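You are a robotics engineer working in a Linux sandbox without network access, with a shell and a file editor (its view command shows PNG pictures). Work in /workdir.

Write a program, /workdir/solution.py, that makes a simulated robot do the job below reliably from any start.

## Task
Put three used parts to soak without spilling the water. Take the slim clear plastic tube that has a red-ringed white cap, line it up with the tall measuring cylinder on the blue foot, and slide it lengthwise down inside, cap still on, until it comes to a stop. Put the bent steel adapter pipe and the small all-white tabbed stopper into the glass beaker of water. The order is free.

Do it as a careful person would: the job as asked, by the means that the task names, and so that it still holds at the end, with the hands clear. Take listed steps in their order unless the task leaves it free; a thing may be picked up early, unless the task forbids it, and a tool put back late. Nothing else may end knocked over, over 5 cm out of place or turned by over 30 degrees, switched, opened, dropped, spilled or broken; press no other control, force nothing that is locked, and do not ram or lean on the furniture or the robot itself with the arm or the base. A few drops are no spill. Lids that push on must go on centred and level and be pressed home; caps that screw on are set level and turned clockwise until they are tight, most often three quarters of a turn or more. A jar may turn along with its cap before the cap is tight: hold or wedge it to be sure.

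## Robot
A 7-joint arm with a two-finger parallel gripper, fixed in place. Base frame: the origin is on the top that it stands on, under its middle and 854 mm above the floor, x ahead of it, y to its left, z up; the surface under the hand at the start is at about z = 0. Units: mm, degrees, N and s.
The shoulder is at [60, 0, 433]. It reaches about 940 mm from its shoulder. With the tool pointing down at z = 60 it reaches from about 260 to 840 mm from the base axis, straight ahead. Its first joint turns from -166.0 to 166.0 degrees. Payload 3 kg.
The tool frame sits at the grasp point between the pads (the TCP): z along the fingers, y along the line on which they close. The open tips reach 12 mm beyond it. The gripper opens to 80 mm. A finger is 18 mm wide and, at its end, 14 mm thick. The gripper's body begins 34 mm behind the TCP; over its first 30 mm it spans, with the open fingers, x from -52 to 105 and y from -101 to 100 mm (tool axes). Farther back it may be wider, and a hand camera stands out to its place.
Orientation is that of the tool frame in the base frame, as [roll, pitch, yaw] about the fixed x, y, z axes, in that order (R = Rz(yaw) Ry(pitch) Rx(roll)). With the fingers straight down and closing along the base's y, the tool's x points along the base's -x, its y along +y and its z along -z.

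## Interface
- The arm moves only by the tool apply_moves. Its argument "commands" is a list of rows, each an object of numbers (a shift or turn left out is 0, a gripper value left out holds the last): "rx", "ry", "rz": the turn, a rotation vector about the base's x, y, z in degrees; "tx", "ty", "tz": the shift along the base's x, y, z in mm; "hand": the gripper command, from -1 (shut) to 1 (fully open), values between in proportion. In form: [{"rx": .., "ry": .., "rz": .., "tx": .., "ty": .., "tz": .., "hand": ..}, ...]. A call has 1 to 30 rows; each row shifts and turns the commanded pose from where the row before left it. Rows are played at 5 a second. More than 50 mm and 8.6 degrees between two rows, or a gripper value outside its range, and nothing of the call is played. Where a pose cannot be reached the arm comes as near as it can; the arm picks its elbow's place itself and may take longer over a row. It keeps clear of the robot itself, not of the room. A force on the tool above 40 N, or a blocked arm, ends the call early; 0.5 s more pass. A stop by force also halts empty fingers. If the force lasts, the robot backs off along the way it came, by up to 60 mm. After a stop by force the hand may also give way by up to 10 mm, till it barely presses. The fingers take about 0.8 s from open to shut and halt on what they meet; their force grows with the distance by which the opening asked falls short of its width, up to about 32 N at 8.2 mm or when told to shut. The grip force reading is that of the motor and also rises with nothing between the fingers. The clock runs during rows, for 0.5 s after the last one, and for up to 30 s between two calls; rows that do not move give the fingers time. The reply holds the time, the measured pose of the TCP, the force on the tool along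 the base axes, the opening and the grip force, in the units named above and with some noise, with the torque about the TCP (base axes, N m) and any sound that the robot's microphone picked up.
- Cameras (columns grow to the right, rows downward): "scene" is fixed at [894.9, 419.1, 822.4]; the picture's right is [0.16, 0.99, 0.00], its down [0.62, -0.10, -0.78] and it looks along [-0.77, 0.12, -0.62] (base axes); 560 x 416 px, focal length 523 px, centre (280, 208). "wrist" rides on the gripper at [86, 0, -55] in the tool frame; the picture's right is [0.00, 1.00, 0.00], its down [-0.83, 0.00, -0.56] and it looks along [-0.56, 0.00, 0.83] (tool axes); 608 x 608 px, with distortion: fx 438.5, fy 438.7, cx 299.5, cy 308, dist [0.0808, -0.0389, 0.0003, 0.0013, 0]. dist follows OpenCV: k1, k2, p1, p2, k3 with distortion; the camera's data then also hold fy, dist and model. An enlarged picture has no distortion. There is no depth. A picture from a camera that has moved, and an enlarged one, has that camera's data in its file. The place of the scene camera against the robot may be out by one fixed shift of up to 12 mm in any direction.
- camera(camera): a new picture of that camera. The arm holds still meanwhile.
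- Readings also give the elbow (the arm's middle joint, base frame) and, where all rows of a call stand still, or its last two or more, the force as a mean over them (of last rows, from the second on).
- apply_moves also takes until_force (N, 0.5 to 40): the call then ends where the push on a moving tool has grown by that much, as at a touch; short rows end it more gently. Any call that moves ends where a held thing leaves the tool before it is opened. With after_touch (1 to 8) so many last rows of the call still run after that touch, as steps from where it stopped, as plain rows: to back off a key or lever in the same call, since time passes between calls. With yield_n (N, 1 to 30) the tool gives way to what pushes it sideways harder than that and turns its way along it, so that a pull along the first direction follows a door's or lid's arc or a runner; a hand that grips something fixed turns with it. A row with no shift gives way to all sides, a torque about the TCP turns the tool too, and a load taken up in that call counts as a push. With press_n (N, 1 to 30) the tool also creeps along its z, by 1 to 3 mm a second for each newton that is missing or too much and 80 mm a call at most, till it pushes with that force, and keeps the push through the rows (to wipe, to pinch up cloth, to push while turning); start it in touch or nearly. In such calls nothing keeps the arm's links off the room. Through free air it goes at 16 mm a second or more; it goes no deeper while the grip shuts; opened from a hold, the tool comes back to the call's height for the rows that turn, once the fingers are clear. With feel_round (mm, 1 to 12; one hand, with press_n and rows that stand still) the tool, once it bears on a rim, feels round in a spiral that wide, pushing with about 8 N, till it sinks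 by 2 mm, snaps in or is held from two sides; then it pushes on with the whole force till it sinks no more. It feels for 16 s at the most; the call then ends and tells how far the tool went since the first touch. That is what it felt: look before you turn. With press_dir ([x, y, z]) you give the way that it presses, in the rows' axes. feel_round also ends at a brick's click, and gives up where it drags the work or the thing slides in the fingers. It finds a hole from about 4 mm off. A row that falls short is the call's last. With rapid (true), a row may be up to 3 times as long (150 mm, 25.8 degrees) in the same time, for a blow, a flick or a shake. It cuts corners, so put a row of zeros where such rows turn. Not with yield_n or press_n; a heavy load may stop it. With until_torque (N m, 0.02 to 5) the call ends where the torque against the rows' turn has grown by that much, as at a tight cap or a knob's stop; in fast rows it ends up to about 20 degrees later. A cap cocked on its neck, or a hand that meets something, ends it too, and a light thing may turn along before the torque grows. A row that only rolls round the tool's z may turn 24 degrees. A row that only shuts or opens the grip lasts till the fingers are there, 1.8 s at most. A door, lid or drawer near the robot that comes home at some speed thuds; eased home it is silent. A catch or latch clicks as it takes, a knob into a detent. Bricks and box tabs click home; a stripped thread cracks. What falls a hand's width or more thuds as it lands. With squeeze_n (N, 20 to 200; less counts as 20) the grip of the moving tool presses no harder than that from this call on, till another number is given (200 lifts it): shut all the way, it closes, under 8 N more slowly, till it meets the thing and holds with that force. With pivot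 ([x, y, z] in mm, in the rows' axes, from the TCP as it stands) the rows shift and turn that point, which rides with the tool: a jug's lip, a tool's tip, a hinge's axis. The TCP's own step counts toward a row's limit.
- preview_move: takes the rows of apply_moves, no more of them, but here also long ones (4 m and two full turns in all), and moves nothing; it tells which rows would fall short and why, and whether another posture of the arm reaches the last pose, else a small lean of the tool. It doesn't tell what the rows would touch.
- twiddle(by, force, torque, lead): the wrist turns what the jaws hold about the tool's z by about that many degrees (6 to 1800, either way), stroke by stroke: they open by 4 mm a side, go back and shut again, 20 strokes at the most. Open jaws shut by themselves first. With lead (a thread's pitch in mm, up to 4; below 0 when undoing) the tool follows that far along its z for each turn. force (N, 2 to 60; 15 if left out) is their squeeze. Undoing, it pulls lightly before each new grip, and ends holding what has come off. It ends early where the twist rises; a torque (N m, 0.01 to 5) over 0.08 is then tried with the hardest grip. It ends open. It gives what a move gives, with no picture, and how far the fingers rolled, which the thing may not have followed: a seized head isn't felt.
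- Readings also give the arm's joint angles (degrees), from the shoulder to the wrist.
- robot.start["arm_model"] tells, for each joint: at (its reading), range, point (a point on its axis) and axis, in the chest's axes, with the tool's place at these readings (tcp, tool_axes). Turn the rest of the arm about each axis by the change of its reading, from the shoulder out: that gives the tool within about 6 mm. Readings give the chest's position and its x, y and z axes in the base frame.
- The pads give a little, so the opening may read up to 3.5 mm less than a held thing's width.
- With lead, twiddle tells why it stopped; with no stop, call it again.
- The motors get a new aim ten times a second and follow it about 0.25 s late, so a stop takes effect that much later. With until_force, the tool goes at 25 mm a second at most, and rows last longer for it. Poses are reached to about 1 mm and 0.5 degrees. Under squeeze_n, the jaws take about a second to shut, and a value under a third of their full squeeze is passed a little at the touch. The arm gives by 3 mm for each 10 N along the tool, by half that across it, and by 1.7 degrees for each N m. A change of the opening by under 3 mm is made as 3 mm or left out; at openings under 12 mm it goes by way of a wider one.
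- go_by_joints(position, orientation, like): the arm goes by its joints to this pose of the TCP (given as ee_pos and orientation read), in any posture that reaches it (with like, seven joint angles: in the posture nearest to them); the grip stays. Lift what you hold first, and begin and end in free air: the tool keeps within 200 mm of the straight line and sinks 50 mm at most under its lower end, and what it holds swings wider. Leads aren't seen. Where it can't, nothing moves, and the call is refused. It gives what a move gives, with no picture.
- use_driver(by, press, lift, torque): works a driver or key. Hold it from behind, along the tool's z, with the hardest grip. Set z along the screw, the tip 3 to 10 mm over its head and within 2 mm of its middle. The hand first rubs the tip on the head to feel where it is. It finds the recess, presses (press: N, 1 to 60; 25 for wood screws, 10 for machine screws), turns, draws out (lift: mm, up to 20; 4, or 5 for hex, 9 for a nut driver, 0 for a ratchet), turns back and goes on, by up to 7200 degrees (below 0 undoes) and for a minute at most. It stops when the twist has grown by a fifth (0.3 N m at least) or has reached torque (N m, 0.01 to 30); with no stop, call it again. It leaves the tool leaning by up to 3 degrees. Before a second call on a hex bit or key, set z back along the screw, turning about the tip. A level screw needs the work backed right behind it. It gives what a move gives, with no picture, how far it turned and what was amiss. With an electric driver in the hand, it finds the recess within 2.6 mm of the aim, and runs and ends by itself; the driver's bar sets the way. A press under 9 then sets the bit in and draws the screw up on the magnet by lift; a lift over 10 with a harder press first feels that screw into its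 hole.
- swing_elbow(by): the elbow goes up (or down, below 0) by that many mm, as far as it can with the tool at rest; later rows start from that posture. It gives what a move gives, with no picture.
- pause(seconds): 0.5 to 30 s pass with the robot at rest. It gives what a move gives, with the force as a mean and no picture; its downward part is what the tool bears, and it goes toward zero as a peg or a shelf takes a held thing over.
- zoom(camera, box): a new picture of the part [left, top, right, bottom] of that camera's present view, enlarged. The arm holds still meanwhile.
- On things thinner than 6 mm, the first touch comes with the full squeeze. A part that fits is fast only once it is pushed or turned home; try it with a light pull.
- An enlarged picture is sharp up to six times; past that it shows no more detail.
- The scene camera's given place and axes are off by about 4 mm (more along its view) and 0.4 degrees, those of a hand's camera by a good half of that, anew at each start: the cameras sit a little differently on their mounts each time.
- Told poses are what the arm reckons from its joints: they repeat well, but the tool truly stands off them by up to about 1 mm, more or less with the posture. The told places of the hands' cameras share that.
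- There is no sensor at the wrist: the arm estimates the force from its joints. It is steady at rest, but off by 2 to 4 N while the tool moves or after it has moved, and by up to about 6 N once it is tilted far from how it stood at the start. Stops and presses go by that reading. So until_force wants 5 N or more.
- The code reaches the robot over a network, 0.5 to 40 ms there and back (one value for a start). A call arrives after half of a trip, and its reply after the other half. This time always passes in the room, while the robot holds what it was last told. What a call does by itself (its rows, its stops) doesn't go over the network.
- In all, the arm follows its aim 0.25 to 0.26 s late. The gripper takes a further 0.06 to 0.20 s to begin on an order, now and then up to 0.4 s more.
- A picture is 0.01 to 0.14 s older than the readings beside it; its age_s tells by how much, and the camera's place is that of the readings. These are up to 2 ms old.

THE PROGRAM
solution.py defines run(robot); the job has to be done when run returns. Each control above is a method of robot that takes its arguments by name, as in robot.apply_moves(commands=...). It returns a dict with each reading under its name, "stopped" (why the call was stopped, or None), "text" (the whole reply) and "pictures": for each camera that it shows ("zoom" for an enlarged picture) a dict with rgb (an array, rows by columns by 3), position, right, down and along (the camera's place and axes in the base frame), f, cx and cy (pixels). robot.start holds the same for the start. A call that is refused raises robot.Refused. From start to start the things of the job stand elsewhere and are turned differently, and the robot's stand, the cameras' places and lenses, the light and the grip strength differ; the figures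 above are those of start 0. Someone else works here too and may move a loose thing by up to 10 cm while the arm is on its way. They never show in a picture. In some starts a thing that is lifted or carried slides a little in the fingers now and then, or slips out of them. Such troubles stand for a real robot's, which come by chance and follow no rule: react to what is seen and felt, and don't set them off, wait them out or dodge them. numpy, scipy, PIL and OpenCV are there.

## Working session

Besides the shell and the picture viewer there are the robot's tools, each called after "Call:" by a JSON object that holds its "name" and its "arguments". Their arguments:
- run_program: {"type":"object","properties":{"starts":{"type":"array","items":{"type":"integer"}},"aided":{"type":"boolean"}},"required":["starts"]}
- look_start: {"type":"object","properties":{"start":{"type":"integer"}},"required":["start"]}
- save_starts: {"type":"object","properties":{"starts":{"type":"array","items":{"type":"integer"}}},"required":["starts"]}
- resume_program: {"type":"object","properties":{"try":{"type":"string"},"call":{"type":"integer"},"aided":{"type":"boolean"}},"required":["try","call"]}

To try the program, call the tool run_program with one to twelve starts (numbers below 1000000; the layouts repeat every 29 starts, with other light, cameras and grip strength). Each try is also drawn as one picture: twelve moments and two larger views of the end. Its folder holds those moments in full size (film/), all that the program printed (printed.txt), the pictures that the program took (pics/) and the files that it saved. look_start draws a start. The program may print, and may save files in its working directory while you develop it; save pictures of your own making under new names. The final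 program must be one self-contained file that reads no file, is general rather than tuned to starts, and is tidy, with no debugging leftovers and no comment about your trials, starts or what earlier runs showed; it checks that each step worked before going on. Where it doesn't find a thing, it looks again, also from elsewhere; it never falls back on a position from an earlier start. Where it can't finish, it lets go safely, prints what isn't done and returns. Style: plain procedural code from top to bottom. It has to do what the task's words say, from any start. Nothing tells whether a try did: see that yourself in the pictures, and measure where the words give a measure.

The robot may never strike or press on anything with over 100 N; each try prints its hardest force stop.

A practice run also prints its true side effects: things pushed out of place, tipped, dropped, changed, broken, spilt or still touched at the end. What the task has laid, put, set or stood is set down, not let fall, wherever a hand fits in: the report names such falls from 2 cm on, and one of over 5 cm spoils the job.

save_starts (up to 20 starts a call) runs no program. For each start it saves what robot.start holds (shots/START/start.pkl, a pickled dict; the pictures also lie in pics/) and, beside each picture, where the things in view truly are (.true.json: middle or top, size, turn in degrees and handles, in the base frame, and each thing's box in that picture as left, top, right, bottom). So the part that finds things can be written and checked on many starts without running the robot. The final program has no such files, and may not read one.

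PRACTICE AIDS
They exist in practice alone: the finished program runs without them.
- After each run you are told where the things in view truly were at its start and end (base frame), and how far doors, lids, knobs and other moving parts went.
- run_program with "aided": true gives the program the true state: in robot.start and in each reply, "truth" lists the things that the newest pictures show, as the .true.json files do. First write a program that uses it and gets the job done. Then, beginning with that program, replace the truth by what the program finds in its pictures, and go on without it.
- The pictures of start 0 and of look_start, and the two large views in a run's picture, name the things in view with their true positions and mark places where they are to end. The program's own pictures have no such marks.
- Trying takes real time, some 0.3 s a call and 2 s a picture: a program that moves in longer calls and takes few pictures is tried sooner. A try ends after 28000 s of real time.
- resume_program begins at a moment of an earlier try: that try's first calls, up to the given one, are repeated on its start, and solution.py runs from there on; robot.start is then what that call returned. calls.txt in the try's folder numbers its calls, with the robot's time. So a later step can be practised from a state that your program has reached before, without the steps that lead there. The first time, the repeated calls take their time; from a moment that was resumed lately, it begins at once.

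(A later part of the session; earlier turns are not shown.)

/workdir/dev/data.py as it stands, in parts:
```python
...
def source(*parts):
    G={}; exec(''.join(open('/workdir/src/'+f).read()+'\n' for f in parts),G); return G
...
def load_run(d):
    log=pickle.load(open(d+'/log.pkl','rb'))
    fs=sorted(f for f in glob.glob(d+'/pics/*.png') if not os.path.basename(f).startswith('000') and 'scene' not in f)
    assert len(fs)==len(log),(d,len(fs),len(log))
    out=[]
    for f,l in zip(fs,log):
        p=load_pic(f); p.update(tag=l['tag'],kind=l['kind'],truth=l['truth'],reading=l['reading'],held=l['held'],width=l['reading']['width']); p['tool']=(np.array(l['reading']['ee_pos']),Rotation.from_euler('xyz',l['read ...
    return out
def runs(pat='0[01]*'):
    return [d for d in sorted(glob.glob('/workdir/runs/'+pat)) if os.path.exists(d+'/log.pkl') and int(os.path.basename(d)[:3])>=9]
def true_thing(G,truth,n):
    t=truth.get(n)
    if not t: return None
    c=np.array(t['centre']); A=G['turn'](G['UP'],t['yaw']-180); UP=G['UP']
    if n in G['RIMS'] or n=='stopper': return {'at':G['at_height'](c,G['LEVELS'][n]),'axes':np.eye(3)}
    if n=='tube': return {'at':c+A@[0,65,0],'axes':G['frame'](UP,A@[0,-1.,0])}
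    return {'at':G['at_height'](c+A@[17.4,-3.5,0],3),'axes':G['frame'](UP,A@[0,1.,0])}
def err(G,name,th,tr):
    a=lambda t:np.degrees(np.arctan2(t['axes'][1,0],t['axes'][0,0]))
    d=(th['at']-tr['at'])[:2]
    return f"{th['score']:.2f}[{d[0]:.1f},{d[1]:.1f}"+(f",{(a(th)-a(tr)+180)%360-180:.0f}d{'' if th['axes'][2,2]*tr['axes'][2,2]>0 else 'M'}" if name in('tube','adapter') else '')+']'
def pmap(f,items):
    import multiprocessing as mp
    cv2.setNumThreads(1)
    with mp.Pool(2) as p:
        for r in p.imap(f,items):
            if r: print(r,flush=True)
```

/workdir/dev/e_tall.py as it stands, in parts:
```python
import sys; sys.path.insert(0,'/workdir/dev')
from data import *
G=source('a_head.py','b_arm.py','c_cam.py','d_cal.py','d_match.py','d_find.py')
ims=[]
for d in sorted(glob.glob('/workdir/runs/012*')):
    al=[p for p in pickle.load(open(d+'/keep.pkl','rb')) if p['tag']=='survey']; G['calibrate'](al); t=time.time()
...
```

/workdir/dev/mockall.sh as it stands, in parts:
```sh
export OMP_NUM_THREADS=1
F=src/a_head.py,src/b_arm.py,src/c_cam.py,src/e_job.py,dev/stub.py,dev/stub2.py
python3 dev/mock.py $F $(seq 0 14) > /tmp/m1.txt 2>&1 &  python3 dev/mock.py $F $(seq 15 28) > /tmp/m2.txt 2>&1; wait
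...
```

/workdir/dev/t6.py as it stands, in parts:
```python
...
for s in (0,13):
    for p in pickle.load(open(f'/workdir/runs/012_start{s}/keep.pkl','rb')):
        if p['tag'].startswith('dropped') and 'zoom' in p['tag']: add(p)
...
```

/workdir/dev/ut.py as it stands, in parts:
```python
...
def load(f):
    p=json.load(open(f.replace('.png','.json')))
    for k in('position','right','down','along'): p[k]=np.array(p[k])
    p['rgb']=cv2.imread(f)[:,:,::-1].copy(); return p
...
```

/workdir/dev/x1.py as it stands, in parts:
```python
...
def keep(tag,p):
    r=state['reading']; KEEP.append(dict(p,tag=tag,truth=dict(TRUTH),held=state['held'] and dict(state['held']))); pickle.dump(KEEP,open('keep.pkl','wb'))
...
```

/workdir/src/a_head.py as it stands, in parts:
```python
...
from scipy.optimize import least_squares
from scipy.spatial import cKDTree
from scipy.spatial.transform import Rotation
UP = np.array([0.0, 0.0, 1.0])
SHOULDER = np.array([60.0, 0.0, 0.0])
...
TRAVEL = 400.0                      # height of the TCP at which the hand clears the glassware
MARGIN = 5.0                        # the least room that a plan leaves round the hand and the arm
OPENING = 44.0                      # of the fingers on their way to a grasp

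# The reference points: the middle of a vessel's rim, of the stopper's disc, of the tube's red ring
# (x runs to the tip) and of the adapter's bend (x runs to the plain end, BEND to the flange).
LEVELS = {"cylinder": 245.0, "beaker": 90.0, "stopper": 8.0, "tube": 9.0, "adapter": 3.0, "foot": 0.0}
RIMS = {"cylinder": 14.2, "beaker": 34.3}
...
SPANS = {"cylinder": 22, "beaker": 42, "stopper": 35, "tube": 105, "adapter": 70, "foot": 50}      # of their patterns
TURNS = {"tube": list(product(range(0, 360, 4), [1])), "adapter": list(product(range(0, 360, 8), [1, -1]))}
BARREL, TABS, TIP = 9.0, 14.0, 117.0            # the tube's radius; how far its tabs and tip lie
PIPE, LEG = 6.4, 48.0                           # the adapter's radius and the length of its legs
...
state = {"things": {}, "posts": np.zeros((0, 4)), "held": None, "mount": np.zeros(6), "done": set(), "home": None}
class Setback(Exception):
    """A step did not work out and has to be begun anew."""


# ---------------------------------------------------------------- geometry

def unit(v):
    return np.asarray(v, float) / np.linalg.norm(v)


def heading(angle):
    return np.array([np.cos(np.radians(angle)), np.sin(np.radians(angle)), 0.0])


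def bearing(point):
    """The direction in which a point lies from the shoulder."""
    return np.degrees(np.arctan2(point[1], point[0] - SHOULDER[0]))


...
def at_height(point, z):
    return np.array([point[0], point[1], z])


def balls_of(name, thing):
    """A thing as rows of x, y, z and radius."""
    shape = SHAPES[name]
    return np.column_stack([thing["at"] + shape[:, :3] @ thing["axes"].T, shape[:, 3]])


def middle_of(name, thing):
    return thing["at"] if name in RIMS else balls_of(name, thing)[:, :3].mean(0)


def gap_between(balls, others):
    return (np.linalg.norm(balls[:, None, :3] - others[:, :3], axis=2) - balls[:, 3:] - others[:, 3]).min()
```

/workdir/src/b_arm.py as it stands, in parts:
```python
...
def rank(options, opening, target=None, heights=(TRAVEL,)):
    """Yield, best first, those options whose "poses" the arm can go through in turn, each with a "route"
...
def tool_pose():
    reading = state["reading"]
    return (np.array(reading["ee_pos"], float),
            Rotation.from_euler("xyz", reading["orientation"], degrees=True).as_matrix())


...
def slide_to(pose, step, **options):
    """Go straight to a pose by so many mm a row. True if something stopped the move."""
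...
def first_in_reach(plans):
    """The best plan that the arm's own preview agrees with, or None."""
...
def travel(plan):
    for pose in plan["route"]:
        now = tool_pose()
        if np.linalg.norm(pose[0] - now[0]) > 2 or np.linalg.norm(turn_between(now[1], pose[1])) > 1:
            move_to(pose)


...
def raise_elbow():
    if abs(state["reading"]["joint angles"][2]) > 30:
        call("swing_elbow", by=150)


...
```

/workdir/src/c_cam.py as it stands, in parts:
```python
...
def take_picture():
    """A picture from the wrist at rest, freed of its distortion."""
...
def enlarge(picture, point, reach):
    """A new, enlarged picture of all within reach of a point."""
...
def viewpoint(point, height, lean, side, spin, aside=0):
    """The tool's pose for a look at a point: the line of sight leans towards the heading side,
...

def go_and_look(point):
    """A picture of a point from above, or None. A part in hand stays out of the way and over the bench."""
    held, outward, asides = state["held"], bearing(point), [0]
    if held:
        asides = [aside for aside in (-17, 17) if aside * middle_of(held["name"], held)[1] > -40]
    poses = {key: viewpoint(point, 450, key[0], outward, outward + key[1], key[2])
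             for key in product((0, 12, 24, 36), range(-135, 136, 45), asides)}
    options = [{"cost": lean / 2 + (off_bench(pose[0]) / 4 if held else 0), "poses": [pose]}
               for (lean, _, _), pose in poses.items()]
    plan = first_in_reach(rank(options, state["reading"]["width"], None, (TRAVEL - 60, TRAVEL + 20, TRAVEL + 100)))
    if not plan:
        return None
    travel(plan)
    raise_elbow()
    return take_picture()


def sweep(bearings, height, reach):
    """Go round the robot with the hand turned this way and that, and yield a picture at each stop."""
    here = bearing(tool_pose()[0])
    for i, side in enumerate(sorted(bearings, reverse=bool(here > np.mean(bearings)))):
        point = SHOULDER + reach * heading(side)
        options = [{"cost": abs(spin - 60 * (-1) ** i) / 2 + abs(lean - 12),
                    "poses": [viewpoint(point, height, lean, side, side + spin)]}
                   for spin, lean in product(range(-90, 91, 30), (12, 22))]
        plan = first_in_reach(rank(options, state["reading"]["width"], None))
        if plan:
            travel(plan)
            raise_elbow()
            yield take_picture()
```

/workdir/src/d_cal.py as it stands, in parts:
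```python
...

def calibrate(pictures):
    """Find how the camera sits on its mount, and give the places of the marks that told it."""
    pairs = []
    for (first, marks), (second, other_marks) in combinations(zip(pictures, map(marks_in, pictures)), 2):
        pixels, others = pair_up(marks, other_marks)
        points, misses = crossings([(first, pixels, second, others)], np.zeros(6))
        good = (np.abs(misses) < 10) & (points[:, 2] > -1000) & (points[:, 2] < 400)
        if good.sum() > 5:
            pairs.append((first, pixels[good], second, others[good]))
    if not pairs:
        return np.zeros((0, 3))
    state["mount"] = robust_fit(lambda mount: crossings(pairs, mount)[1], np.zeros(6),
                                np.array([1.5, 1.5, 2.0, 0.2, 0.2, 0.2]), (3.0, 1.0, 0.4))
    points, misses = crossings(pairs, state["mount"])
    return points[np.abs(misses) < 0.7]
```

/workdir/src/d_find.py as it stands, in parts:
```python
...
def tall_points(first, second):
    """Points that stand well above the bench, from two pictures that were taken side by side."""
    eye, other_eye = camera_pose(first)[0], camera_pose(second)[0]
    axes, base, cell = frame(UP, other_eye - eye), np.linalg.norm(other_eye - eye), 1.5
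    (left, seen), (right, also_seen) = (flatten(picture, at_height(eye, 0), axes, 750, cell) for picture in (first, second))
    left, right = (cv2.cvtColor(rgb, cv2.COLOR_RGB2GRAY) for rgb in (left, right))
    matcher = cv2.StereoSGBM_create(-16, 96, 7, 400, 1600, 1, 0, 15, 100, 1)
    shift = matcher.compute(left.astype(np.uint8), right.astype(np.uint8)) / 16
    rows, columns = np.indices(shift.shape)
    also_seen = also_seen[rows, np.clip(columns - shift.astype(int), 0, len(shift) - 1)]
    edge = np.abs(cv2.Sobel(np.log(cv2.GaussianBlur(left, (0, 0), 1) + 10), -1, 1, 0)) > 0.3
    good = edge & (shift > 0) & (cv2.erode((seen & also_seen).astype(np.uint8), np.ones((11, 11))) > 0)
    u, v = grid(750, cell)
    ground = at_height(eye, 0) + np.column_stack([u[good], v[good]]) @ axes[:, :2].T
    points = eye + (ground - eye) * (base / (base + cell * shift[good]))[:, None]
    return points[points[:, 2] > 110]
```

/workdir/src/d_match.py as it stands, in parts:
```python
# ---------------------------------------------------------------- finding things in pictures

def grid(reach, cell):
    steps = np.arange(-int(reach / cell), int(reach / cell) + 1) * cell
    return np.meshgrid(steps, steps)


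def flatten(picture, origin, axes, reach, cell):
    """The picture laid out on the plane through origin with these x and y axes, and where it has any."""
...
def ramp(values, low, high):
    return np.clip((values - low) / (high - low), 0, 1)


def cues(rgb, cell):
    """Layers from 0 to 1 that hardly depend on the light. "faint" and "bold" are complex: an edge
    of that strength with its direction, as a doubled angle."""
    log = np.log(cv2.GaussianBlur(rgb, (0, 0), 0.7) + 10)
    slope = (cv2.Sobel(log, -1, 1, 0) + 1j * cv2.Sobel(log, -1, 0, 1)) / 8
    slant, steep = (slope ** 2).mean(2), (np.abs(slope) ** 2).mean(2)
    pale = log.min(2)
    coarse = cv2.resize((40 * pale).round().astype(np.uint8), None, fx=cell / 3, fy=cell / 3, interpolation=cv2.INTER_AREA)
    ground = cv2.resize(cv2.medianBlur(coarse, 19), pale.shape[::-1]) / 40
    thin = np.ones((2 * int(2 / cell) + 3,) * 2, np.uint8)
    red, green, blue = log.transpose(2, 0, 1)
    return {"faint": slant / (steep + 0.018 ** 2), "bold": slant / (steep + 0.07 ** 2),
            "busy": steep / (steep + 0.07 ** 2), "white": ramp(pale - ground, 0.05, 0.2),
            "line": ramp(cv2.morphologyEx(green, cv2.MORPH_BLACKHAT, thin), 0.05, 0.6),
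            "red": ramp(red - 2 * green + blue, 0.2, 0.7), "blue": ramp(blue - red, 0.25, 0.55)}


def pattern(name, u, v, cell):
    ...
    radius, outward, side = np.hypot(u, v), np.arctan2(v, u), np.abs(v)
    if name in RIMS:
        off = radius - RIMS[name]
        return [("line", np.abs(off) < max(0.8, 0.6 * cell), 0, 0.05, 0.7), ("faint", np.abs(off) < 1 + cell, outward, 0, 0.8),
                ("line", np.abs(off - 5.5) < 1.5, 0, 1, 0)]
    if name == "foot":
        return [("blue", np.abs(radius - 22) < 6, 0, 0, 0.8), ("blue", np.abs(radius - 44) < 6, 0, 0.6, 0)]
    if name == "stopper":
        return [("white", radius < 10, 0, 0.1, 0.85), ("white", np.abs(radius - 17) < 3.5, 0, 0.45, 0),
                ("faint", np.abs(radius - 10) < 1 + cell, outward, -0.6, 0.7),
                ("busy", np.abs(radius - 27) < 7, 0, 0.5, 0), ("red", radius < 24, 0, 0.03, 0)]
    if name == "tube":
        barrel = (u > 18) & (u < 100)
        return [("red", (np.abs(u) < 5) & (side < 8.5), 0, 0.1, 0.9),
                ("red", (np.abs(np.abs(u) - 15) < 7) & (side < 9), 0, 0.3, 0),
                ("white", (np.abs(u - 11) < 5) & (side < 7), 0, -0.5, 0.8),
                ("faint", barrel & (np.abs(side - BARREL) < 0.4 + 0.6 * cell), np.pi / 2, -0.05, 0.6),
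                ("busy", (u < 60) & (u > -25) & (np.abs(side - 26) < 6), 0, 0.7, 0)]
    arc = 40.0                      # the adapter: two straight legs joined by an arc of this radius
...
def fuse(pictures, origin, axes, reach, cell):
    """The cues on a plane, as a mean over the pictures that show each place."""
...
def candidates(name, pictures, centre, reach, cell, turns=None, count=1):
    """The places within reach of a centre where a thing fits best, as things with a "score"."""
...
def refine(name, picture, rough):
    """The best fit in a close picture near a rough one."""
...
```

View /tmp/a.png

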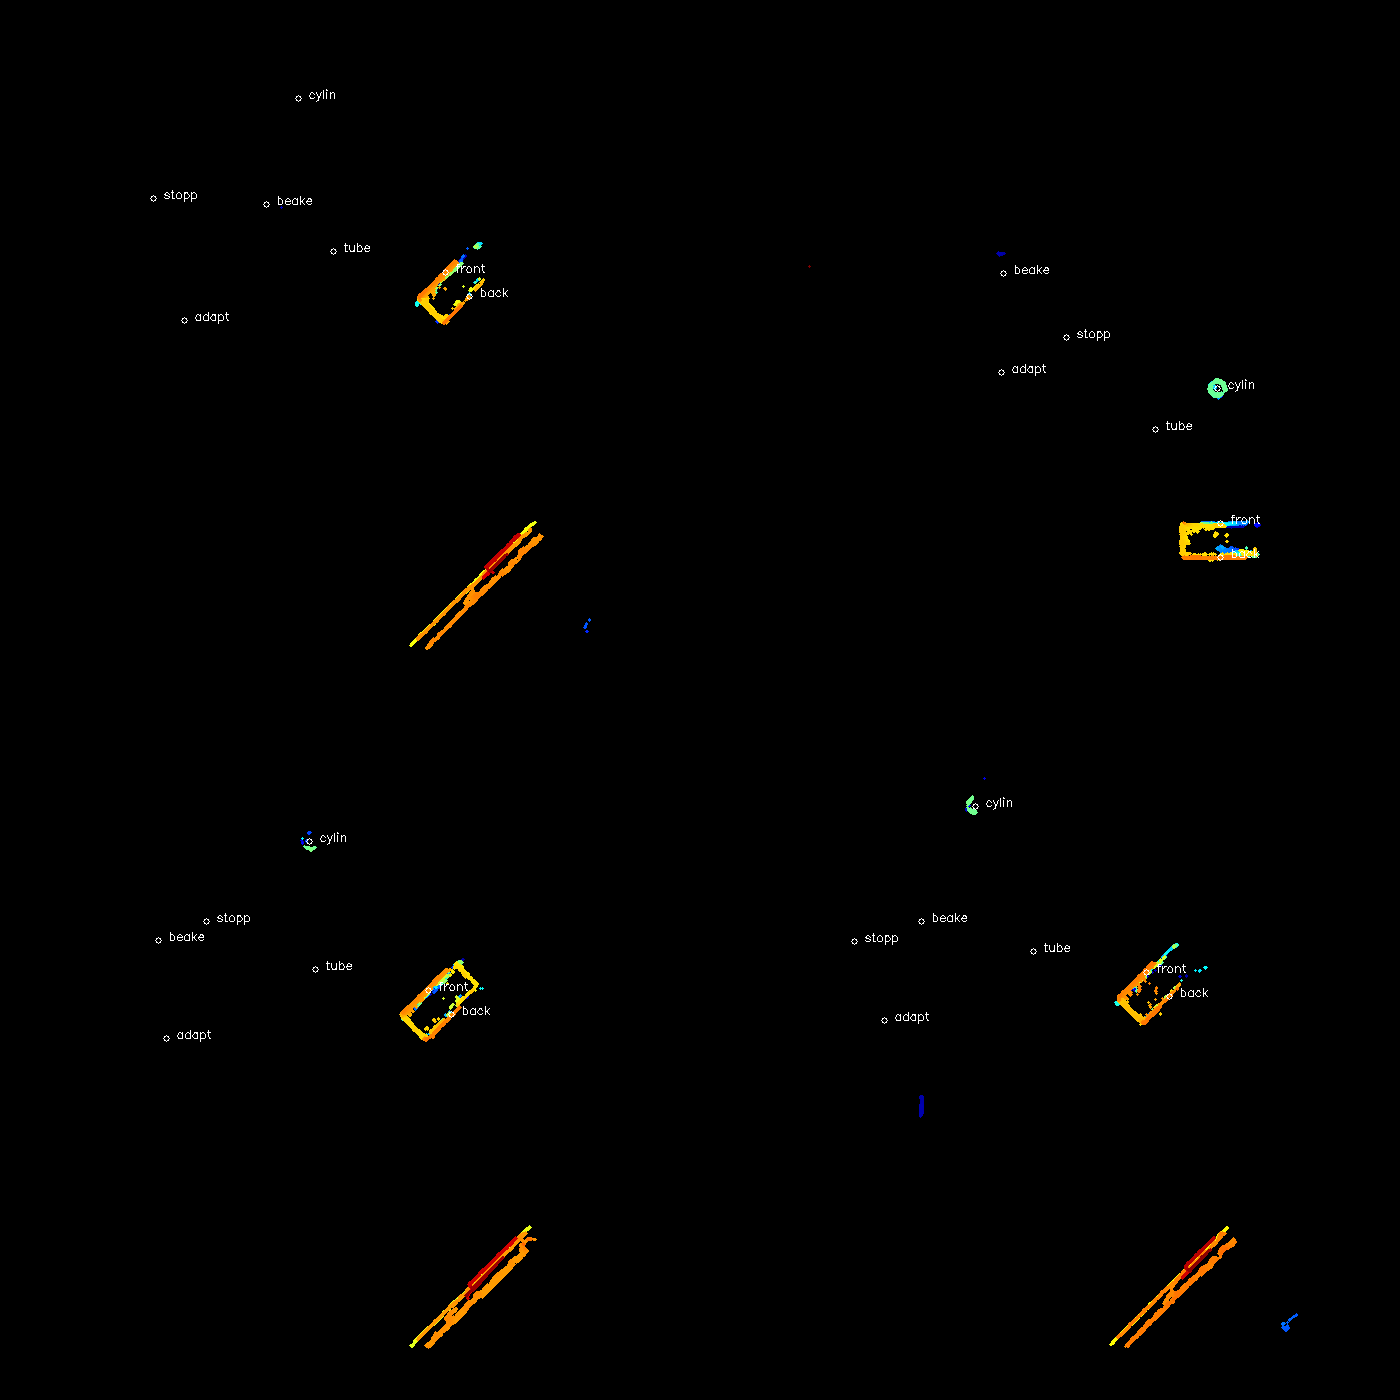

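```bash
cd /workdir; python3 - <<'EOF'
s=open('src/d_find.py').read()
s=s.replace('return points[points[:, 2] > 110]','return points[points[:, 2] > 150]')
s+='''

def posts_under(points):
    """Columns of balls that stand for whatever is tall, apart from the vessels."""
    for vessel in RIMS:
        points = points[np.linalg.norm((points - state["things"][vessel]["at"])[:, :2], axis=1) > 60]
    cells = np.round(points[:, :2] / 25)
    groups = [points[(cells == cell).all(1)] for cell in np.unique(cells, axis=0)]
    tops = np.array([(*group[:, :2].mean(0), np.percentile(group[:, 2], 80)) for group in groups if len(group) > 15])
    posts = []
    for top in tops:
        height = tops[np.linalg.norm((tops - top)[:, :2], axis=1) < 80, 2].max()
        posts += [(top[0], top[1], z, 18) for z in np.arange(height - 8, 40, -35)]
    return np.array(posts).reshape(-1, 4)


def survey():
    """Look over the bench: where the things are, what stands tall, and where there is bare bench."""
    pairs = []
    for picture in sweep(*SWEEPS[0]):
        p, R = tool_pose()
        slide_to((p + 50 * unit(picture["right"] * np.array([1, 1, 0])), R), 25)
        if np.linalg.norm(tool_pose()[0] - p) > 40:
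            pairs.append((picture, take_picture()))
    pictures = [picture for pair in pairs for picture in pair]
    marks = calibrate(pictures)
    for name in NAMES:
        state["things"][name] = sightings(name, pictures, *WORKSPACE)[0]
    state["posts"] = posts_under(np.vstack([tall_points(*pair) for pair in pairs]))
    marks = marks[np.abs(marks[:, 2]) < 30]
    marks = marks[cKDTree(marks).query_ball_point(marks, 40, return_length=True) > 5]
    places = [thing["at"] for name, thing in state["things"].items() if thing["score"] > ROUGH[name]]
    corners = np.vstack([marks, *places, SHOULDER + 100 * np.array([heading(side) for side in (0, 120, 240)])])
    state["outline"] = ConvexHull(corners[:, :2]).equations
    busy = fuse(pictures, WORKSPACE[0], np.eye(3), WORKSPACE[1], 2.0)["busy"]
    u, v = grid(WORKSPACE[1], 2.0)
    places = WORKSPACE[0] + np.column_stack([u[busy > 0.2], v[busy > 0.2], np.zeros((busy > 0.2).sum())])
    known = np.vstack([balls_of(name, thing) for name, thing in state["things"].items()])
    state["litter"] = cKDTree(places[cKDTree(known[:, :2]).query(places[:, :2])[0] > 24, :2])


def off_bench(point):
    """How far a point lies outside the part of the bench that is known to be there."""
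    return max(0.0, (state["outline"] @ (point[0], point[1], 1)).max())


def clutter(name, thing):
    """What it costs to put a thing at a place, from the litter round it and the bench's edge."""
    balls = balls_of(name, thing)
    litter = state["litter"].query_ball_point(balls[:, :2], 35, return_length=True).max()
    return litter / 8 + max(0.0, max(map(off_bench, balls[::3])) - 20)


# ---------------------------------------------------------------- finding things

def sightings(name, pictures, centre, reach, count=1):
    """The likeliest places of a thing, best first. The cylinder is told by its rim or by its foot."""
    found = candidates(name, pictures, centre, reach, 2.0, count=count)
    if name == "cylinder":
        found += [dict(foot, at=at_height(foot["at"], LEVELS[name]))
                  for foot in candidates("foot", pictures, centre, reach, 2.0, count=count)]
    return sorted(found, key=lambda thing: -thing["score"])


def close_look(name, guess):
    """Look for a thing near a guess and measure it. Give the picture and its enlargement, or None."""
    for _ in range(3):
        aim = middle_of(name, guess)
        picture = go_and_look(aim, (280, 450) if state["held"] and name == "beaker" else (450,))
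        if picture is None:
            return None
        for rough in sightings(name, [picture], guess["at"], 25) + [None]:
            pass
'''
s=s[:s.index('def close_look')]+'''def close_look(name, guess):
    """Look for a thing round a guess and measure it. Give the picture and its enlargement, or None."""
    aim = middle_of(name, guess)
    picture = go_and_look(aim, (280, 450) if state["held"] and name == "beaker" else (450,))
    if picture is None:
        return None
    for reach, count in ((20, 1), (220, 3)):
        for rough in sightings(name, [picture], guess["at"], reach, count)[:count]:
            if rough["score"] < ROUGH[name] / 2:
                break
            zoomed = enlarge(picture, middle_of(name, rough), SPANS[name])
            found = refine(name, zoomed, rough)
            if found["score"] > SURE[name]:
                state["things"][name] = found
                if np.linalg.norm(middle_of(name, found) - aim) > 40:
                    return close_look(name, found)
                return picture, zoomed
    return None


def locate(name):
    """Measure a thing from close by; if it is not where it was last seen, search the bench for it."""
    views = close_look(name, state["things"][name])
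    for stops in SWEEPS:
        if not views:
            print(f"searching the bench for the {name}")
            for guess in sightings(name, list(sweep(*stops)), *WORKSPACE, 3)[:3]:
                if not views and guess["score"] > ROUGH[name] / 2:
                    views = close_look(name, guess)
    if not views:
        raise Lost(f"the {name} is nowhere to be seen")
    return views


def moved_vessels(picture):
    """The vessels that a picture shows at another place than that at which they were measured."""
    moved = []
    for name in RIMS:
        seen = sightings(name, [picture], state["things"][name]["at"], 130)[0]
        if seen["score"] > ROUGH[name] and apart(name, seen, state["things"][name]) > 15:
            moved.append((name, seen))
    return moved


def confirm(name):
    """With the hand just over a part: is it still where it was measured?"""
    thing = state["things"][name]
    seen = refine(name, take_picture(), thing)
    return seen["score"] > SURE[name] / 3 and apart(name, seen, thing) < 8


def share_inside(name, zoomed):
    """How much of a vessel's mouth shows the look of a part: red, white or the dark of steel."""
    vessel = VESSELS[name]
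    centre = state["things"][vessel]["at"] + (8 if name == "tube" else -35) * UP
    reach = 14 if name == "tube" else 26
    rgb, _ = flatten(zoomed, centre, np.eye(3), reach, 0.25)
    mouth = np.hypot(*grid(reach, 0.25)) < reach
    if name == "tube":
        return cues(rgb, 0.25)["red"][mouth].mean()
    log = np.log(cv2.GaussianBlur(rgb, (0, 0), 2) + 10)[mouth]
    log -= np.median(log, axis=0)
    return np.mean(log[:, 2] > 0.2 if name == "stopper" else (log[:, 2] < -0.15))


'''
open('src/d_find.py','w').write(s)
s=open('src/a_head.py').read()
s=s.replace('from scipy.spatial import cKDTree','from scipy.spatial import ConvexHull, cKDTree')
s=s.replace('''# The reference points:''','''WORKSPACE = (np.array([340.0, 350.0, 0.0]), 580)        # the middle and the radius of all that is searched
# Ways to look over the bench: the bearings of the stops, the camera's height and how far out it aims.
SWEEPS = [((5, 28, 51, 74, 97), 650, 600), ((15, 35, 55, 75, 95, 115), 560, 520)]

NAMES = ("cylinder", "beaker", "stopper", "adapter", "tube")
VESSELS = {"stopper": "beaker", "adapter": "beaker", "tube": "cylinder"}
# The reference points:''')
s=s.replace('''BARREL, TABS''','''ROUGH = {"cylinder": 0.3, "beaker": 0.15, "stopper": 0.3, "tube": 0.15, "adapter": 0.2}     # scores from afar
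SURE = {"cylinder": 0.5, "beaker": 0.5, "stopper": 0.3, "tube": 0.4, "adapter": 0.2}        # and from close by
# What is watched of a long part in hand: two corners, the height over its middle, and the cell.
FACES = {"tube": ((24, -7), (86, 7), 8.0, 0.25), "adapter": ((-44, -9), (48, 44), 0.0, 0.5)}
BARREL, TABS''')
s=s.replace('''    """A step did not work out and has to be begun anew."""
''','''    """A step did not work out and has to be begun anew."""


class Lost(Setback):
    """A thing was searched for everywhere and not found."""
''')
s=s.replace('''def gap_between''','''def apart(name, one, other):
    """How far any bit of a thing moves between two of its places."""
    return np.linalg.norm(balls_of(name, one) - balls_of(name, other), axis=1).max()


def gap_between''')
open('src/a_head.py','w').write(s)
s=open('src/c_cam.py').read()
a=s.index('def go_and_look'); b=s.index('def sweep')
s=s[:a]+'''def go_and_look(point, heights):
    """A picture of a point from above, or None. A part in hand stays low, over the bench and out of the way."""
    held, outward, asides = state["held"], bearing(point), [0]
    if held:
        asides = [aside for aside in (-19, 19) if aside * middle_of(held["name"], held)[1] > -60]
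    options = []
    for height, lean, spin, aside in product(heights, (0, 12, 24, 36), range(-135, 136, 45), asides):
        pose = viewpoint(point, height, lean, outward, outward + spin, aside)
        options.append({"cost": lean / 2 + height / 8 + (off_bench(pose[0]) / 4 if held else 0), "poses": [pose]})
    ways = ((LOW,) if held else ()) + (TRAVEL - 60, TRAVEL + 20, TRAVEL + 100)
    plan = first_in_reach(rank(options, state["reading"]["width"], None, ways))
    if not plan:
        return None
    travel(plan)
    raise_elbow()
    return take_picture()


'''+s[b:]
open('src/c_cam.py','w').write(s)
s=open('src/a_head.py').read()
s=s.replace('''MARGIN = 5.0 ''','''LOW = 170.0                         # height of the TCP at which a small part is carried where there is room
MARGIN = 5.0 ''')
open('src/a_head.py','w').write(s)
s=open('src/d_match.py').read()
s=s.replace('finding things in pictures','patterns in pictures')
open('src/d_match.py','w').write(s+'\n\n')
EOF
cat > dev/e_misc.py <<'EOF'
import sys; sys.path.insert(0,'/workdir/dev')
from data import *
G=source('a_head.py','b_arm.py','c_cam.py','d_cal.py','d_match.py','d_find.py')
def f(d):
    al=load_run(d); G['calibrate']([p for p in al if p['tag']=='survey']); out=d[-3:]; st=G['state']
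    if sys.argv[1]=='inside':
        for tag,names in (('locate beaker',['stopper','adapter']),('arrived stopper',['stopper','adapter']),('arrived adapter',['adapter']),('locate cylinder',['tube']),('arrived tube',['tube'])):
            ps=[p for p in al if p['tag']==tag and p['kind']=='zoom']
            if not ps: continue
            p=ps[0]; v=G['VESSELS'][names[0]]; th=G['refine'](v,p,true_thing(G,p['truth'],v)); st['things'][v]=th
            out+=f" |{tag[0]}{tag.split()[1][:3]} {th['score']:.2f}:"+','.join(f"{100*G['share_inside'](n,p):.1f}" for n in names)
    if sys.argv[1]=='confirm':
        for p in al:
            if p['tag'].startswith('confirm'):
                n=p['tag'].split()[1]; tr=true_thing(G,p['truth'],n); out+=f" {n[:3]} "+err(G,n,G['refine'](n,p,tr),tr)+f"{np.degrees(np.arccos(-G['unit'](tr['at']-p['position'])[2])):.0f}"
    if sys.argv[1]=='single':
        for n in G['NAMES']:
            p=[p for p in al if p['tag']=='locate '+n and p['kind']=='wrist']
            if not p: continue
            p=p[0]; tr=true_thing(G,p['truth'],n); c=G['sightings'](n,[p],tr['at'],220,3)
            ok=[np.linalg.norm((x['at']-tr['at'])[:2])<14 for x in c]; fa=c[ok.index(False)]
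            out+=f" |{n[:3]} "+(f"{c[ok.index(True)]['score']:.2f}" if any(ok) else 'MISS')+f" f{fa['score']:.2f}>{G['refine'](n,p,fa)['score']:.2f}"
    return out
pmap(f,runs('0[01][019]*'))
EOF
export OMP_NUM_THREADS=1; python3 dev/e_misc.py inside; python3 dev/e_misc.py confirm; python3 dev/e_misc.py single
```

```text
rt0 |lbea 1.54:0.0,0.0 |asto 1.54:10.0,0.0 |aada 1.53:5.6 |lcyl 1.38:0.0 |atub 1.08:2.0
rt1 |lbea 1.51:0.0,0.0 |asto 1.49:10.0,0.0 |aada 1.49:5.6 |lcyl 1.33:0.0 |atub 0.98:3.6
t17 |lbea 1.53:0.0,0.0 |asto 1.52:9.1,1.0 |aada 1.53:14.6 |lcyl 1.23:0.0 |atub 0.86:0.9
rt3 |lbea 1.54:0.0,0.0 |asto 1.54:10.5,0.0 |aada 1.53:3.3 |lcyl 1.18:0.0 |atub 0.69:4.2
t35 |lbea 1.36:0.0,0.0 |asto 1.38:9.9,0.0 |aada 1.38:7.0 |lcyl 1.42:0.0 |atub 1.13:1.0
t41 |lbea 1.56:0.0,0.0 |asto 1.55:10.3,0.6 |aada 1.54:9.9 |lcyl 1.38:0.0 |atub 1.02:2.5
t44 |lbea 1.48:3.9,0.0 |asto 1.49:10.1,0.0 |aada 1.48:2.8 |lcyl 1.40:0.0 |atub 1.03:2.1
t55 |lbea 1.51:0.0,0.0 |asto 1.48:9.2,0.7 |aada 1.49:9.9 |lcyl 1.26:0.0 |atub 0.95:1.8
100 |lbea 1.54:0.0,0.0 |asto 1.54:8.8,1.1 |aada 1.52:8.3 |lcyl 1.41:0.0 |atub 1.05:1.7
101 |lbea 1.25:0.0,0.0 |asto 1.23:9.1,0.0 |aada 1.23:9.7 |lcyl 1.41:0.0 |atub 1.07:2.0
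103 |lbea 1.53:0.0,0.0 |asto 1.52:10.1,0.0 |aada 1.56:14.1 |lcyl 1.31:0.0 |atub 0.98:0.8
105 |lbea 1.52:0.0,0.0 |asto 1.50:9.7,0.3 |aada 1.49:5.8 |lcyl 1.40:0.0 |atub 1.09:2.7
106 |lbea 1.49:0.0,0.0 |asto 1.49:10.4,0.0 |aada 1.51:9.5 |lcyl 1.35:0.0 |atub 1.01:1.2
107 |lbea 1.54:0.0,0.0 |asto 1.54:9.6,3.6 |aada 1.55:12.7 |lcyl 1.15:0.0 |atub 0.86:0.7
108 |lbea 1.50:0.0,0.0 |asto 1.50:10.0,0.0 |aada 1.50:7.2 |lcyl 1.37:0.0 |atub 1.08:1.5
109 |lbea 1.47:0.0,0.0 |asto 1.43:9.8,0.0 |aada 1.45:7.4 |lcyl 1.34:0.0 |atub 1.08:0.9
110 |lbea 1.48:0.0,0.0 |asto 1.45:10.1,0.0 |aada 1.46:11.7 |lcyl 1.27:1.8 |atub 1.01:1.9
112 |lbea 1.46:0.0,0.0 |asto 1.40:9.3,0.8 |aada 1.44:10.8
rt0 sto 0.70[-0.9,1.2]34 ada 0.56[-3.5,-0.5,-0d]2 tub 1.13[-4.5,4.5,-0d]49 tub 1.49[-2.5,1.5,-0d]25
rt1 sto 0.38[-0.3,2.7]34 ada 0.30[-5.0,2.0,-4d]20 tub 1.04[-0.5,3.0,-1d]15
t17 sto 0.87[0.0,-0.9]3 sto 0.90[-1.2,-0.9]21 ada 0.25[0.0,8.0,6d]23 tub 0.81[0.0,8.5,0d]55 tub 1.51[-1.0,1.0,0d]15
rt3 sto 0.73[1.5,0.3]34 ada 0.48[-3.0,-2.5,-0d]2 tub 1.16[0.0,0.5,-1d]14
t35 cyl 1.33[0.0,-0.3]38 sto 0.84[0.9,-0.9]4 cyl 1.32[0.3,-0.3]38 sto 0.67[2.4,-0.3]19 ada 0.35[-2.0,1.5,-3d]30 ada 0.44[-1.0,-1.0,-3d]2 tub 0.83[-1.5,3.5,-1d]35
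t41 sto 0.35[0.0,2.7]34 ada 0.38[-0.5,1.5,-0d]26 ada 0.48[-2.5,0.5,-1d]2 tub 0.89[-3.0,4.0,-0d]35
t44 cyl 1.40[-0.3,0.0]18 sto 0.83[-1.8,-1.5]34 cyl 1.38[-0.9,0.3]16 sto 0.82[-1.5,-1.2]34 ada 0.53[-5.0,0.5,-0d]2 tub 1.02[-0.5,2.5,-1d]14
t55 sto 0.91[-1.5,3.0]34 ada 0.36[-2.5,2.5,-4d]26 ada 0.33[-5.0,2.0,-4d]20 tub 1.06[-0.5,4.0,-1d]14
100 sto 0.93[0.9,3.0]34 ada 0.45[-1.5,3.0,-3d]6 tub 1.10[0.5,3.0,0d]14
101 sto 0.68[-1.5,0.3]34 ada 0.48[-1.5,2.0,2d]7 tub 0.96[-0.5,-1.0,0d]15
103 sto 0.87[-0.9,3.9]34 ada 0.52[-6.5,0.5,-0d]2 tub 0.91[-4.0,5.5,-1d]34
105 sto 0.68[0.6,1.5]34 ada 0.34[-1.0,3.0,-3d]14 tub 0.96[1.0,5.0,0d]34
106 sto 0.95[-1.5,-1.8]34 ada 0.50[-4.5,-2.0,-0d]6 tub 1.03[-1.5,2.5,-1d]24
107 sto 0.29[-2.1,0.6]34 ada 0.52[-4.0,-0.5,-0d]2 tub 1.12[-6.5,7.5,-1d]48 tub 1.13[-7.5,7.0,-0d]49 tub 1.59[-2.5,2.0,0d]14
108 sto 0.62[-2.7,0.6]42 ada 0.38[-3.5,0.5,-4d]13 tub 1.06[-1.0,2.0,-1d]14
109 sto 0.85[-1.2,-2.1]7 ada 0.38[-5.5,0.5,-2d]13 tub 1.02[-1.5,1.5,-1d]15
110 sto 0.65[-1.8,3.3]34 ada 0.48[-7.0,0.5,-0d]3 tub 1.01[-1.5,2.5,-1d]14
112 sto 0.79[0.0,-0.9]34 ada 0.51[-2.5,-1.5,-0d]2 tub 0.80[-1.0,1.5,-1d]35 tub 0.00[0.0,-21.0,27d]52 tub 0.00[0.0,-21.0,26d]15 tub 0.00[0.0,-21.0,26d]15 tub 0.00[0.0,-21.0,26d]15
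rt0 |cyl 0.57 f0.14>0.03 |bea 0.71 f0.02>0.03 |sto 1.00 f0.00>0.00 |ada 0.67 f0.20>0.02 |tub 0.81 f0.00>0.00
rt1 |cyl 0.55 f0.18>0.04 |bea 0.62 f0.00>0.01 |sto 1.18 f0.40>0.44 |ada 0.63 f0.20>0.04 |tub 0.71 f0.00>0.00
t17 |cyl 0.42 f0.06>0.00 |bea 0.75 f0.05>0.03 |sto 1.08 f0.05>0.05 |ada 0.69 f0.23>0.03 |tub 0.71 f0.00>0.00
rt3 |cyl 0.56 f0.17>0.05 |bea 0.66 f0.00>0.01 |sto 0.98 f0.40>0.43 |ada 0.54 f0.18>0.01 |tub 0.76 f0.00>0.00
t35 |cyl 0.45 f0.09>0.01 |bea 0.59 f0.03>0.01 |sto 1.09 f0.12>0.12 |ada 0.53 f0.36>0.12 |tub 0.68 f0.00>0.00
t41 |cyl 0.61 f0.14>0.15 |bea 0.75 f0.02>0.01 |sto 0.94 f0.40>0.40 |ada 0.60 f0.36>0.10 |tub 0.79 f0.00>0.00
t44 |cyl 0.58 f0.11>0.02 |bea 0.75 f0.02>0.02 |sto 0.92 f0.10>0.07 |ada 0.56 f0.19>0.02 |tub 0.77 f0.00>0.00
t55 |cyl 0.54 f0.15>0.07 |bea 0.70 f0.03>0.02 |sto 1.03 f0.37>0.39 |ada 0.57 f0.20>0.02 |tub 0.73 f0.00>0.00
100 |cyl 0.51 f0.06>0.07 |bea 0.80 f0.00>0.01 |sto 0.97 f0.37>0.46 |ada 0.49 f0.21>0.03 |tub 0.80 f0.00>0.00
101 |cyl 0.55 f0.12>0.01 |bea 0.60 f0.04>0.02 |sto 0.89 f0.25>0.26 |ada 0.55 f0.21>0.03 |tub 0.82 f0.00>0.00
103 |cyl 0.47 f0.15>0.04 |bea 0.61 f0.01>0.01 |sto 1.11 f0.19>0.24 |ada 0.66 f0.21>0.03 |tub 0.74 f0.00>0.00
105 |cyl 0.56 f0.15>0.02 |bea 0.79 f0.04>0.02 |sto 0.74 f0.14>0.25 |ada 0.49 f0.22>0.02 |tub 0.84 f0.00>0.00
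106 |cyl 0.45 f0.23>0.12 |bea 0.53 f0.04>0.00 |sto 1.06 f0.41>0.46 |ada 0.73 f0.20>0.04 |tub 0.75 f0.00>0.00
107 |cyl 0.46 f0.11>0.03 |bea 0.55 f0.02>0.00 |sto 0.93 f0.21>0.27 |ada 0.71 f0.24>0.10 |tub 0.70 f0.00>0.00
108 |cyl 0.51 f0.13>0.02 |bea 0.65 f0.01>0.02 |sto 1.01 f0.15>0.30 |ada 0.55 f0.19>0.02 |tub 0.78 f0.00>0.00
109 |cyl 0.52 f0.17>0.03 |bea 0.58 f0.03>0.00 |sto 1.23 f0.02>0.11 |ada 0.60 f0.19>0.03 |tub 0.73 f0.00>0.00
110 |cyl 0.38 f0.13>0.07 |bea 0.66 f0.00>0.01 |sto 0.96 f0.35>0.31 |ada 0.56 f0.18>0.02 |tub 0.68 f0.00>0.00
112 |bea 0.53 f0.02>0.02 |sto 0.93 f0.33>0.30 |ada 0.60 f0.49>0.15 |tub 0.80 f0.00>0.00
```

```bash
cd /workdir; cat > dev/t8.py <<'EOF'
import sys; sys.path.insert(0,'/workdir/dev')
from data import *
G=source('a_head.py','b_arm.py','c_cam.py','d_cal.py','d_match.py','d_find.py')
ims=[]
def add(p,th,txt):
    rgb,_=G['flatten'](p,th['at'],np.eye(3),40,.5); im=np.ascontiguousarray(rgb[:,:,::-1]).astype(np.uint8); cv2.putText(im,txt,(2,12),0,.45,(0,255,255)); ims.append(im)
for d in runs('0[01][019]*'):
    al=load_run(d)
    for p in [p for p in al if p['tag'] in('locate tube',) and p['kind']=='wrist'][:1]:
        for c in G['sightings']('stopper',[p],G['true_thing'](G,p['truth'],'tube')['at'] if 0 else true_thing(G,p['truth'],'tube')['at'],300,3):
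            f=G['refine']('stopper',p,c)
            if f['score']>.25: add(p,f,f"{c['score']:.2f} {f['score']:.2f}")
ims=ims[:34]
for s in (0,13):
    al=pickle.load(open(f'/workdir/runs/012_start{s}/keep.pkl','rb')); G['calibrate']([p for p in al if p['tag']=='survey'])
    for p,z in zip(al,al[1:]):
        if p['tag'].startswith('dropped') and 'zoom' not in p['tag']:
            n=p['tag'].split()[1]; tr=true_thing(G,p['truth'],n); c=G['sightings'](n,[p],tr['at'],220)[0]; f=G['refine'](n,z,c); print(n,err(G,n,c,tr),err(G,n,f,tr)); add(z,f,f"T {c['score']:.2f} {f['score']:.2f}")
while len(ims)%10: ims.append(ims[0]*0)
cv2.imwrite('/tmp/a.png',np.vstack([np.hstack(ims[i:i+10]) for i in range(0,len(ims),10)]))
EOF
python3 dev/t8.py
```

```text
tube 0.84[2.0,0.0,1d] 1.05[2.0,0.0,-1d]
adapter 0.30[0.0,2.0,-177dM] 0.43[-1.5,4.0,-176dM]
tube 0.87[2.0,0.0,-3d] 1.16[0.5,-0.5,0d]
adapter 0.58[-6.0,4.0,1d] 0.50[-3.0,3.0,1d]
stopper 0.30[-2.0,4.0] 0.29[0.4,-0.2]
stopper 0.37[192.0,-100.0] 0.00[189.9,-113.8]
```

View /tmp/a.png

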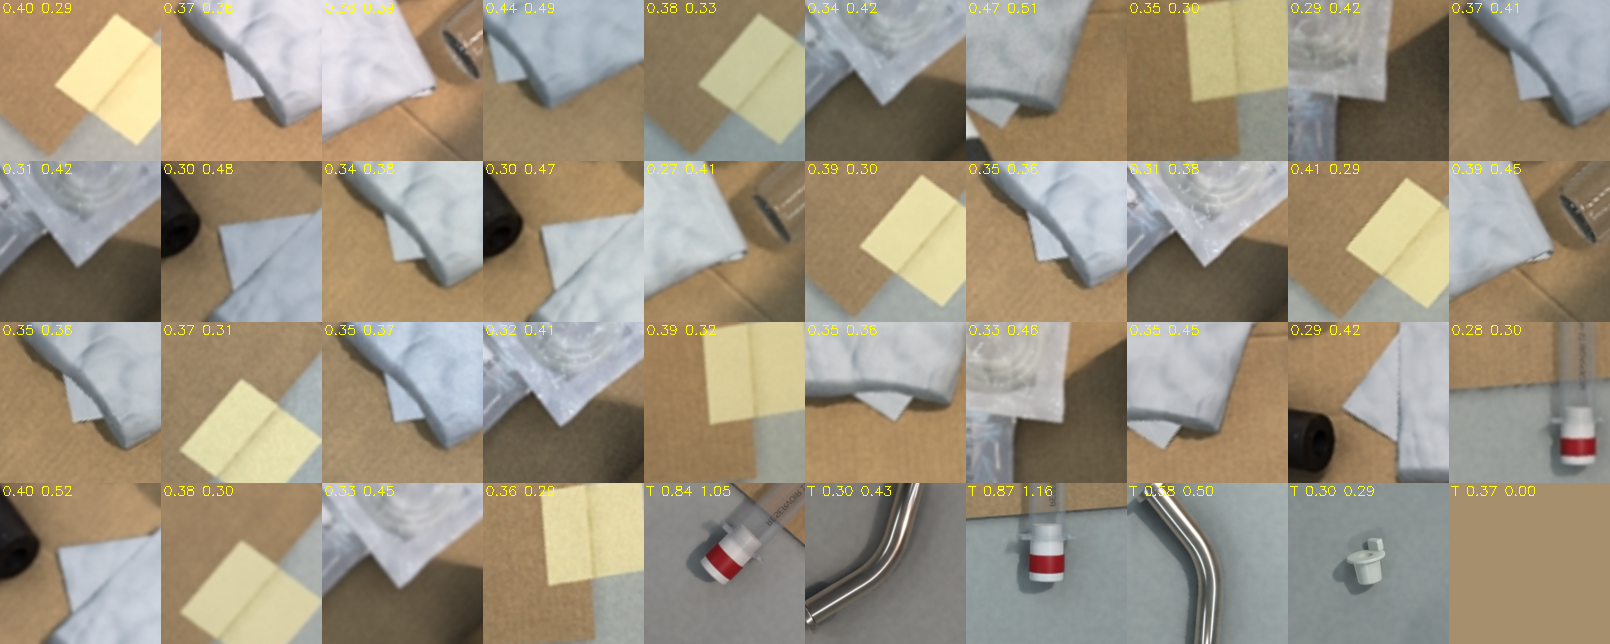

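```bash
cd /workdir; python3 - <<'EOF'
s=open('src/d_match.py').read()
s=s.replace('''    coarse = cv2.resize((40 * pale).round().astype(np.uint8), None, fx=cell / 3, fy=cell / 3, interpolation=cv2.INTER_AREA)
    ground = cv2.resize(cv2.medianBlur(coarse, 19), pale.shape[::-1]) / 40
''','''    ground = cv2.erode(pale, np.ones((2 * int(11 / cell) + 1,) * 2, np.uint8))
    for _ in range(int(40 / cell)):                 # it grows back into all but small pale spots
        ground = np.minimum(cv2.dilate(ground, None), pale)
''')
s=s.replace('"white": ramp(pale - ground, 0.05, 0.2)','"white": ramp(pale - ground, 0.03, 0.16)')
s=s.replace('''        return [("white", radius < 10, 0, 0.1, 0.85), ("white", np.abs(radius - 17) < 3.5, 0, 0.45, 0),
                ("faint", np.abs(radius - 10) < 1 + cell, outward, -0.6, 0.7),
                ("busy", np.abs(radius - 27) < 7, 0, 0.5, 0), ("red", radius < 24, 0, 0.03, 0)]''','''        return [("white", radius < 9.5, 0, 0.1, 0.85), ("white", np.abs(radius - 18) < 3.5, 0, 0.35, 0),
                ("faint", np.abs(radius - 9.5) < 1 + cell, outward, -0.6, 0.7),
                ("busy", np.abs(radius - 27) < 7, 0, 0.5, 0), ("red", radius < 24, 0, 0.03, 0)]''')
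open('src/d_match.py','w').write(s)
EOF
cat > dev/t8.py <<'EOF'
import sys; sys.path.insert(0,'/workdir/dev')
from data import *
G=source('a_head.py','b_arm.py','c_cam.py','d_cal.py','d_match.py','d_find.py')
def crop(p,th,txt):
    rgb,_=G['flatten'](p,th['at'],np.eye(3),40,.5); im=np.ascontiguousarray(rgb[:,:,::-1]).astype(np.uint8); cv2.putText(im,txt,(2,12),0,.45,(0,255,255)); return im
def f(d):
    ims=[]; n='stopper'; out=d[-3:]
    al=load_run(d) if os.path.exists(d+'/log.pkl') else pickle.load(open(d+'/keep.pkl','rb')); sv=[p for p in al if p['tag']=='survey']; G['calibrate'](sv)
    tr=true_thing(G,sv[-1]['truth'],n); c=G['sightings'](n,sv,*G['WORKSPACE'],2); out+=f" survey {err(G,n,c[0],tr)} f{c[1]['score']:.2f}"
    for p,z in zip(al,al[1:]):
        if p['tag']==z['tag']=='locate stopper' or z['tag']=='dropped stopper zoom':
            tr=true_thing(G,p['truth'],n); c=G['sightings'](n,[p],tr['at'],20)[0]; out+=f" | {c['score']:.2f} "+err(G,n,G['refine'](n,z,c),tr)
        if p['tag']=='confirm stopper': tr=true_thing(G,p['truth'],n); out+=' c'+err(G,n,G['refine'](n,p,tr),tr)
    for p in sv[:3]+[p for p in al if p['tag'] in('locate tube','locate adapter') and p['kind']=='wrist']:
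        for c in G['sightings'](n,[p],p['position'],420,3):
            if np.linalg.norm((c['at']-p['truth'].get('stopper',{'centre':0})['centre'])[:2])>25 and c['score']>.1:
                r=G['refine'](n,p,c)
                if r['score']>.12: ims.append((r['score'],crop(p,r,f"{c['score']:.2f} {r['score']:.2f}")))
    return out,ims
import multiprocessing as mp
cv2.setNumThreads(1)
res=mp.Pool(2).map(f,runs('0[01][019]*')+sorted(glob.glob('/workdir/runs/012*')))
for o,_ in res: print(o)
ims=[i for _,i in sorted([x for _,l in res for x in l],key=lambda x:-x[0])[:30]]
while len(ims)%10: ims.append(ims[0]*0)
cv2.imwrite('/tmp/a.png',np.vstack([np.hstack(ims[i:i+10]) for i in range(0,len(ims),10)]))
EOF
OMP_NUM_THREADS=1 python3 dev/t8.py
```

```text
rt0 survey 1.02[0.0,-1.0] f0.43 | 1.17 0.89[-0.6,-0.9] c0.81[-0.9,0.9]
rt1 survey 1.13[1.0,1.0] f0.46 | 1.33 0.93[-0.6,1.7] c0.66[0.0,2.4]
t17 survey 0.88[3.0,-1.0] f0.39 | 1.23 0.97[0.3,-1.5] c0.96[-0.3,-0.9] | 1.29 0.95[0.0,-0.9] c0.94[-0.9,-0.6]
rt3 survey 0.78[1.0,0.0] f0.43 | 1.06 0.89[0.3,-0.6] c0.84[1.5,0.6]
t35 survey 0.99[1.0,-1.0] f0.40 | 1.26 0.97[0.5,-1.5] c0.89[1.2,-0.9] | 1.27 0.93[0.5,-0.9] c0.91[2.1,-0.3]
t41 survey 0.86[2.0,0.0] f0.37 | 0.97 0.86[0.5,0.6] c0.71[0.3,1.8]
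t44 survey 0.85[0.0,0.0] f0.42 | 1.07 0.94[-0.3,0.6] c0.92[-1.8,-1.5] | 1.32 0.93[-0.3,0.6] c0.90[-1.5,-1.2]
t55 survey 1.07[1.0,3.0] f0.39 | 1.21 0.87[0.0,2.0] c0.86[-1.5,3.0]
100 survey 1.22[1.0,1.0] f0.35 | 1.19 0.93[0.0,2.0] c0.98[0.9,3.0]
101 survey 1.04[0.0,-3.0] f0.34 | 1.15 0.90[0.0,-1.1] c0.85[-1.5,0.0]
103 survey 1.26[1.0,0.0] f0.35 | 1.28 0.90[-1.2,0.6] c0.92[-0.9,3.9]
105 survey 0.91[1.0,-2.0] f0.33 | 1.01 0.83[0.5,-1.1] c0.71[0.3,1.2]
106 survey 1.15[1.0,0.0] f0.35 | 1.16 0.83[-0.6,-0.3] c0.99[-1.5,-1.8]
107 survey 1.20[0.0,3.0] f0.37 | 1.14 0.94[-1.5,0.8] c0.50[-2.1,0.0]
108 survey 1.10[1.0,1.0] f0.43 | 1.18 0.91[-0.3,0.6] c0.60[-2.7,0.6]
109 survey 1.17[-1.0,0.0] f0.39 | 1.34 0.98[-1.7,-1.2] c0.84[-0.9,-1.8]
110 survey 0.79[0.0,1.0] f0.44 | 1.08 0.78[-1.8,1.7] c0.68[-1.5,2.7]
112 survey 1.01[1.0,-3.0] f0.38 | 1.20 0.88[0.5,-2.6] c0.92[0.0,-0.9]
rt0 survey 1.02[0.0,-1.0] f0.41
t13 survey 1.22[1.0,-1.0] f0.31 | 0.32 0.35[-2.0,2.2] | 0.37 0.31[-1.5,1.5]
t21 survey 0.90[1.0,3.0] f0.41
t28 survey 1.08[0.0,0.0] f0.48
```

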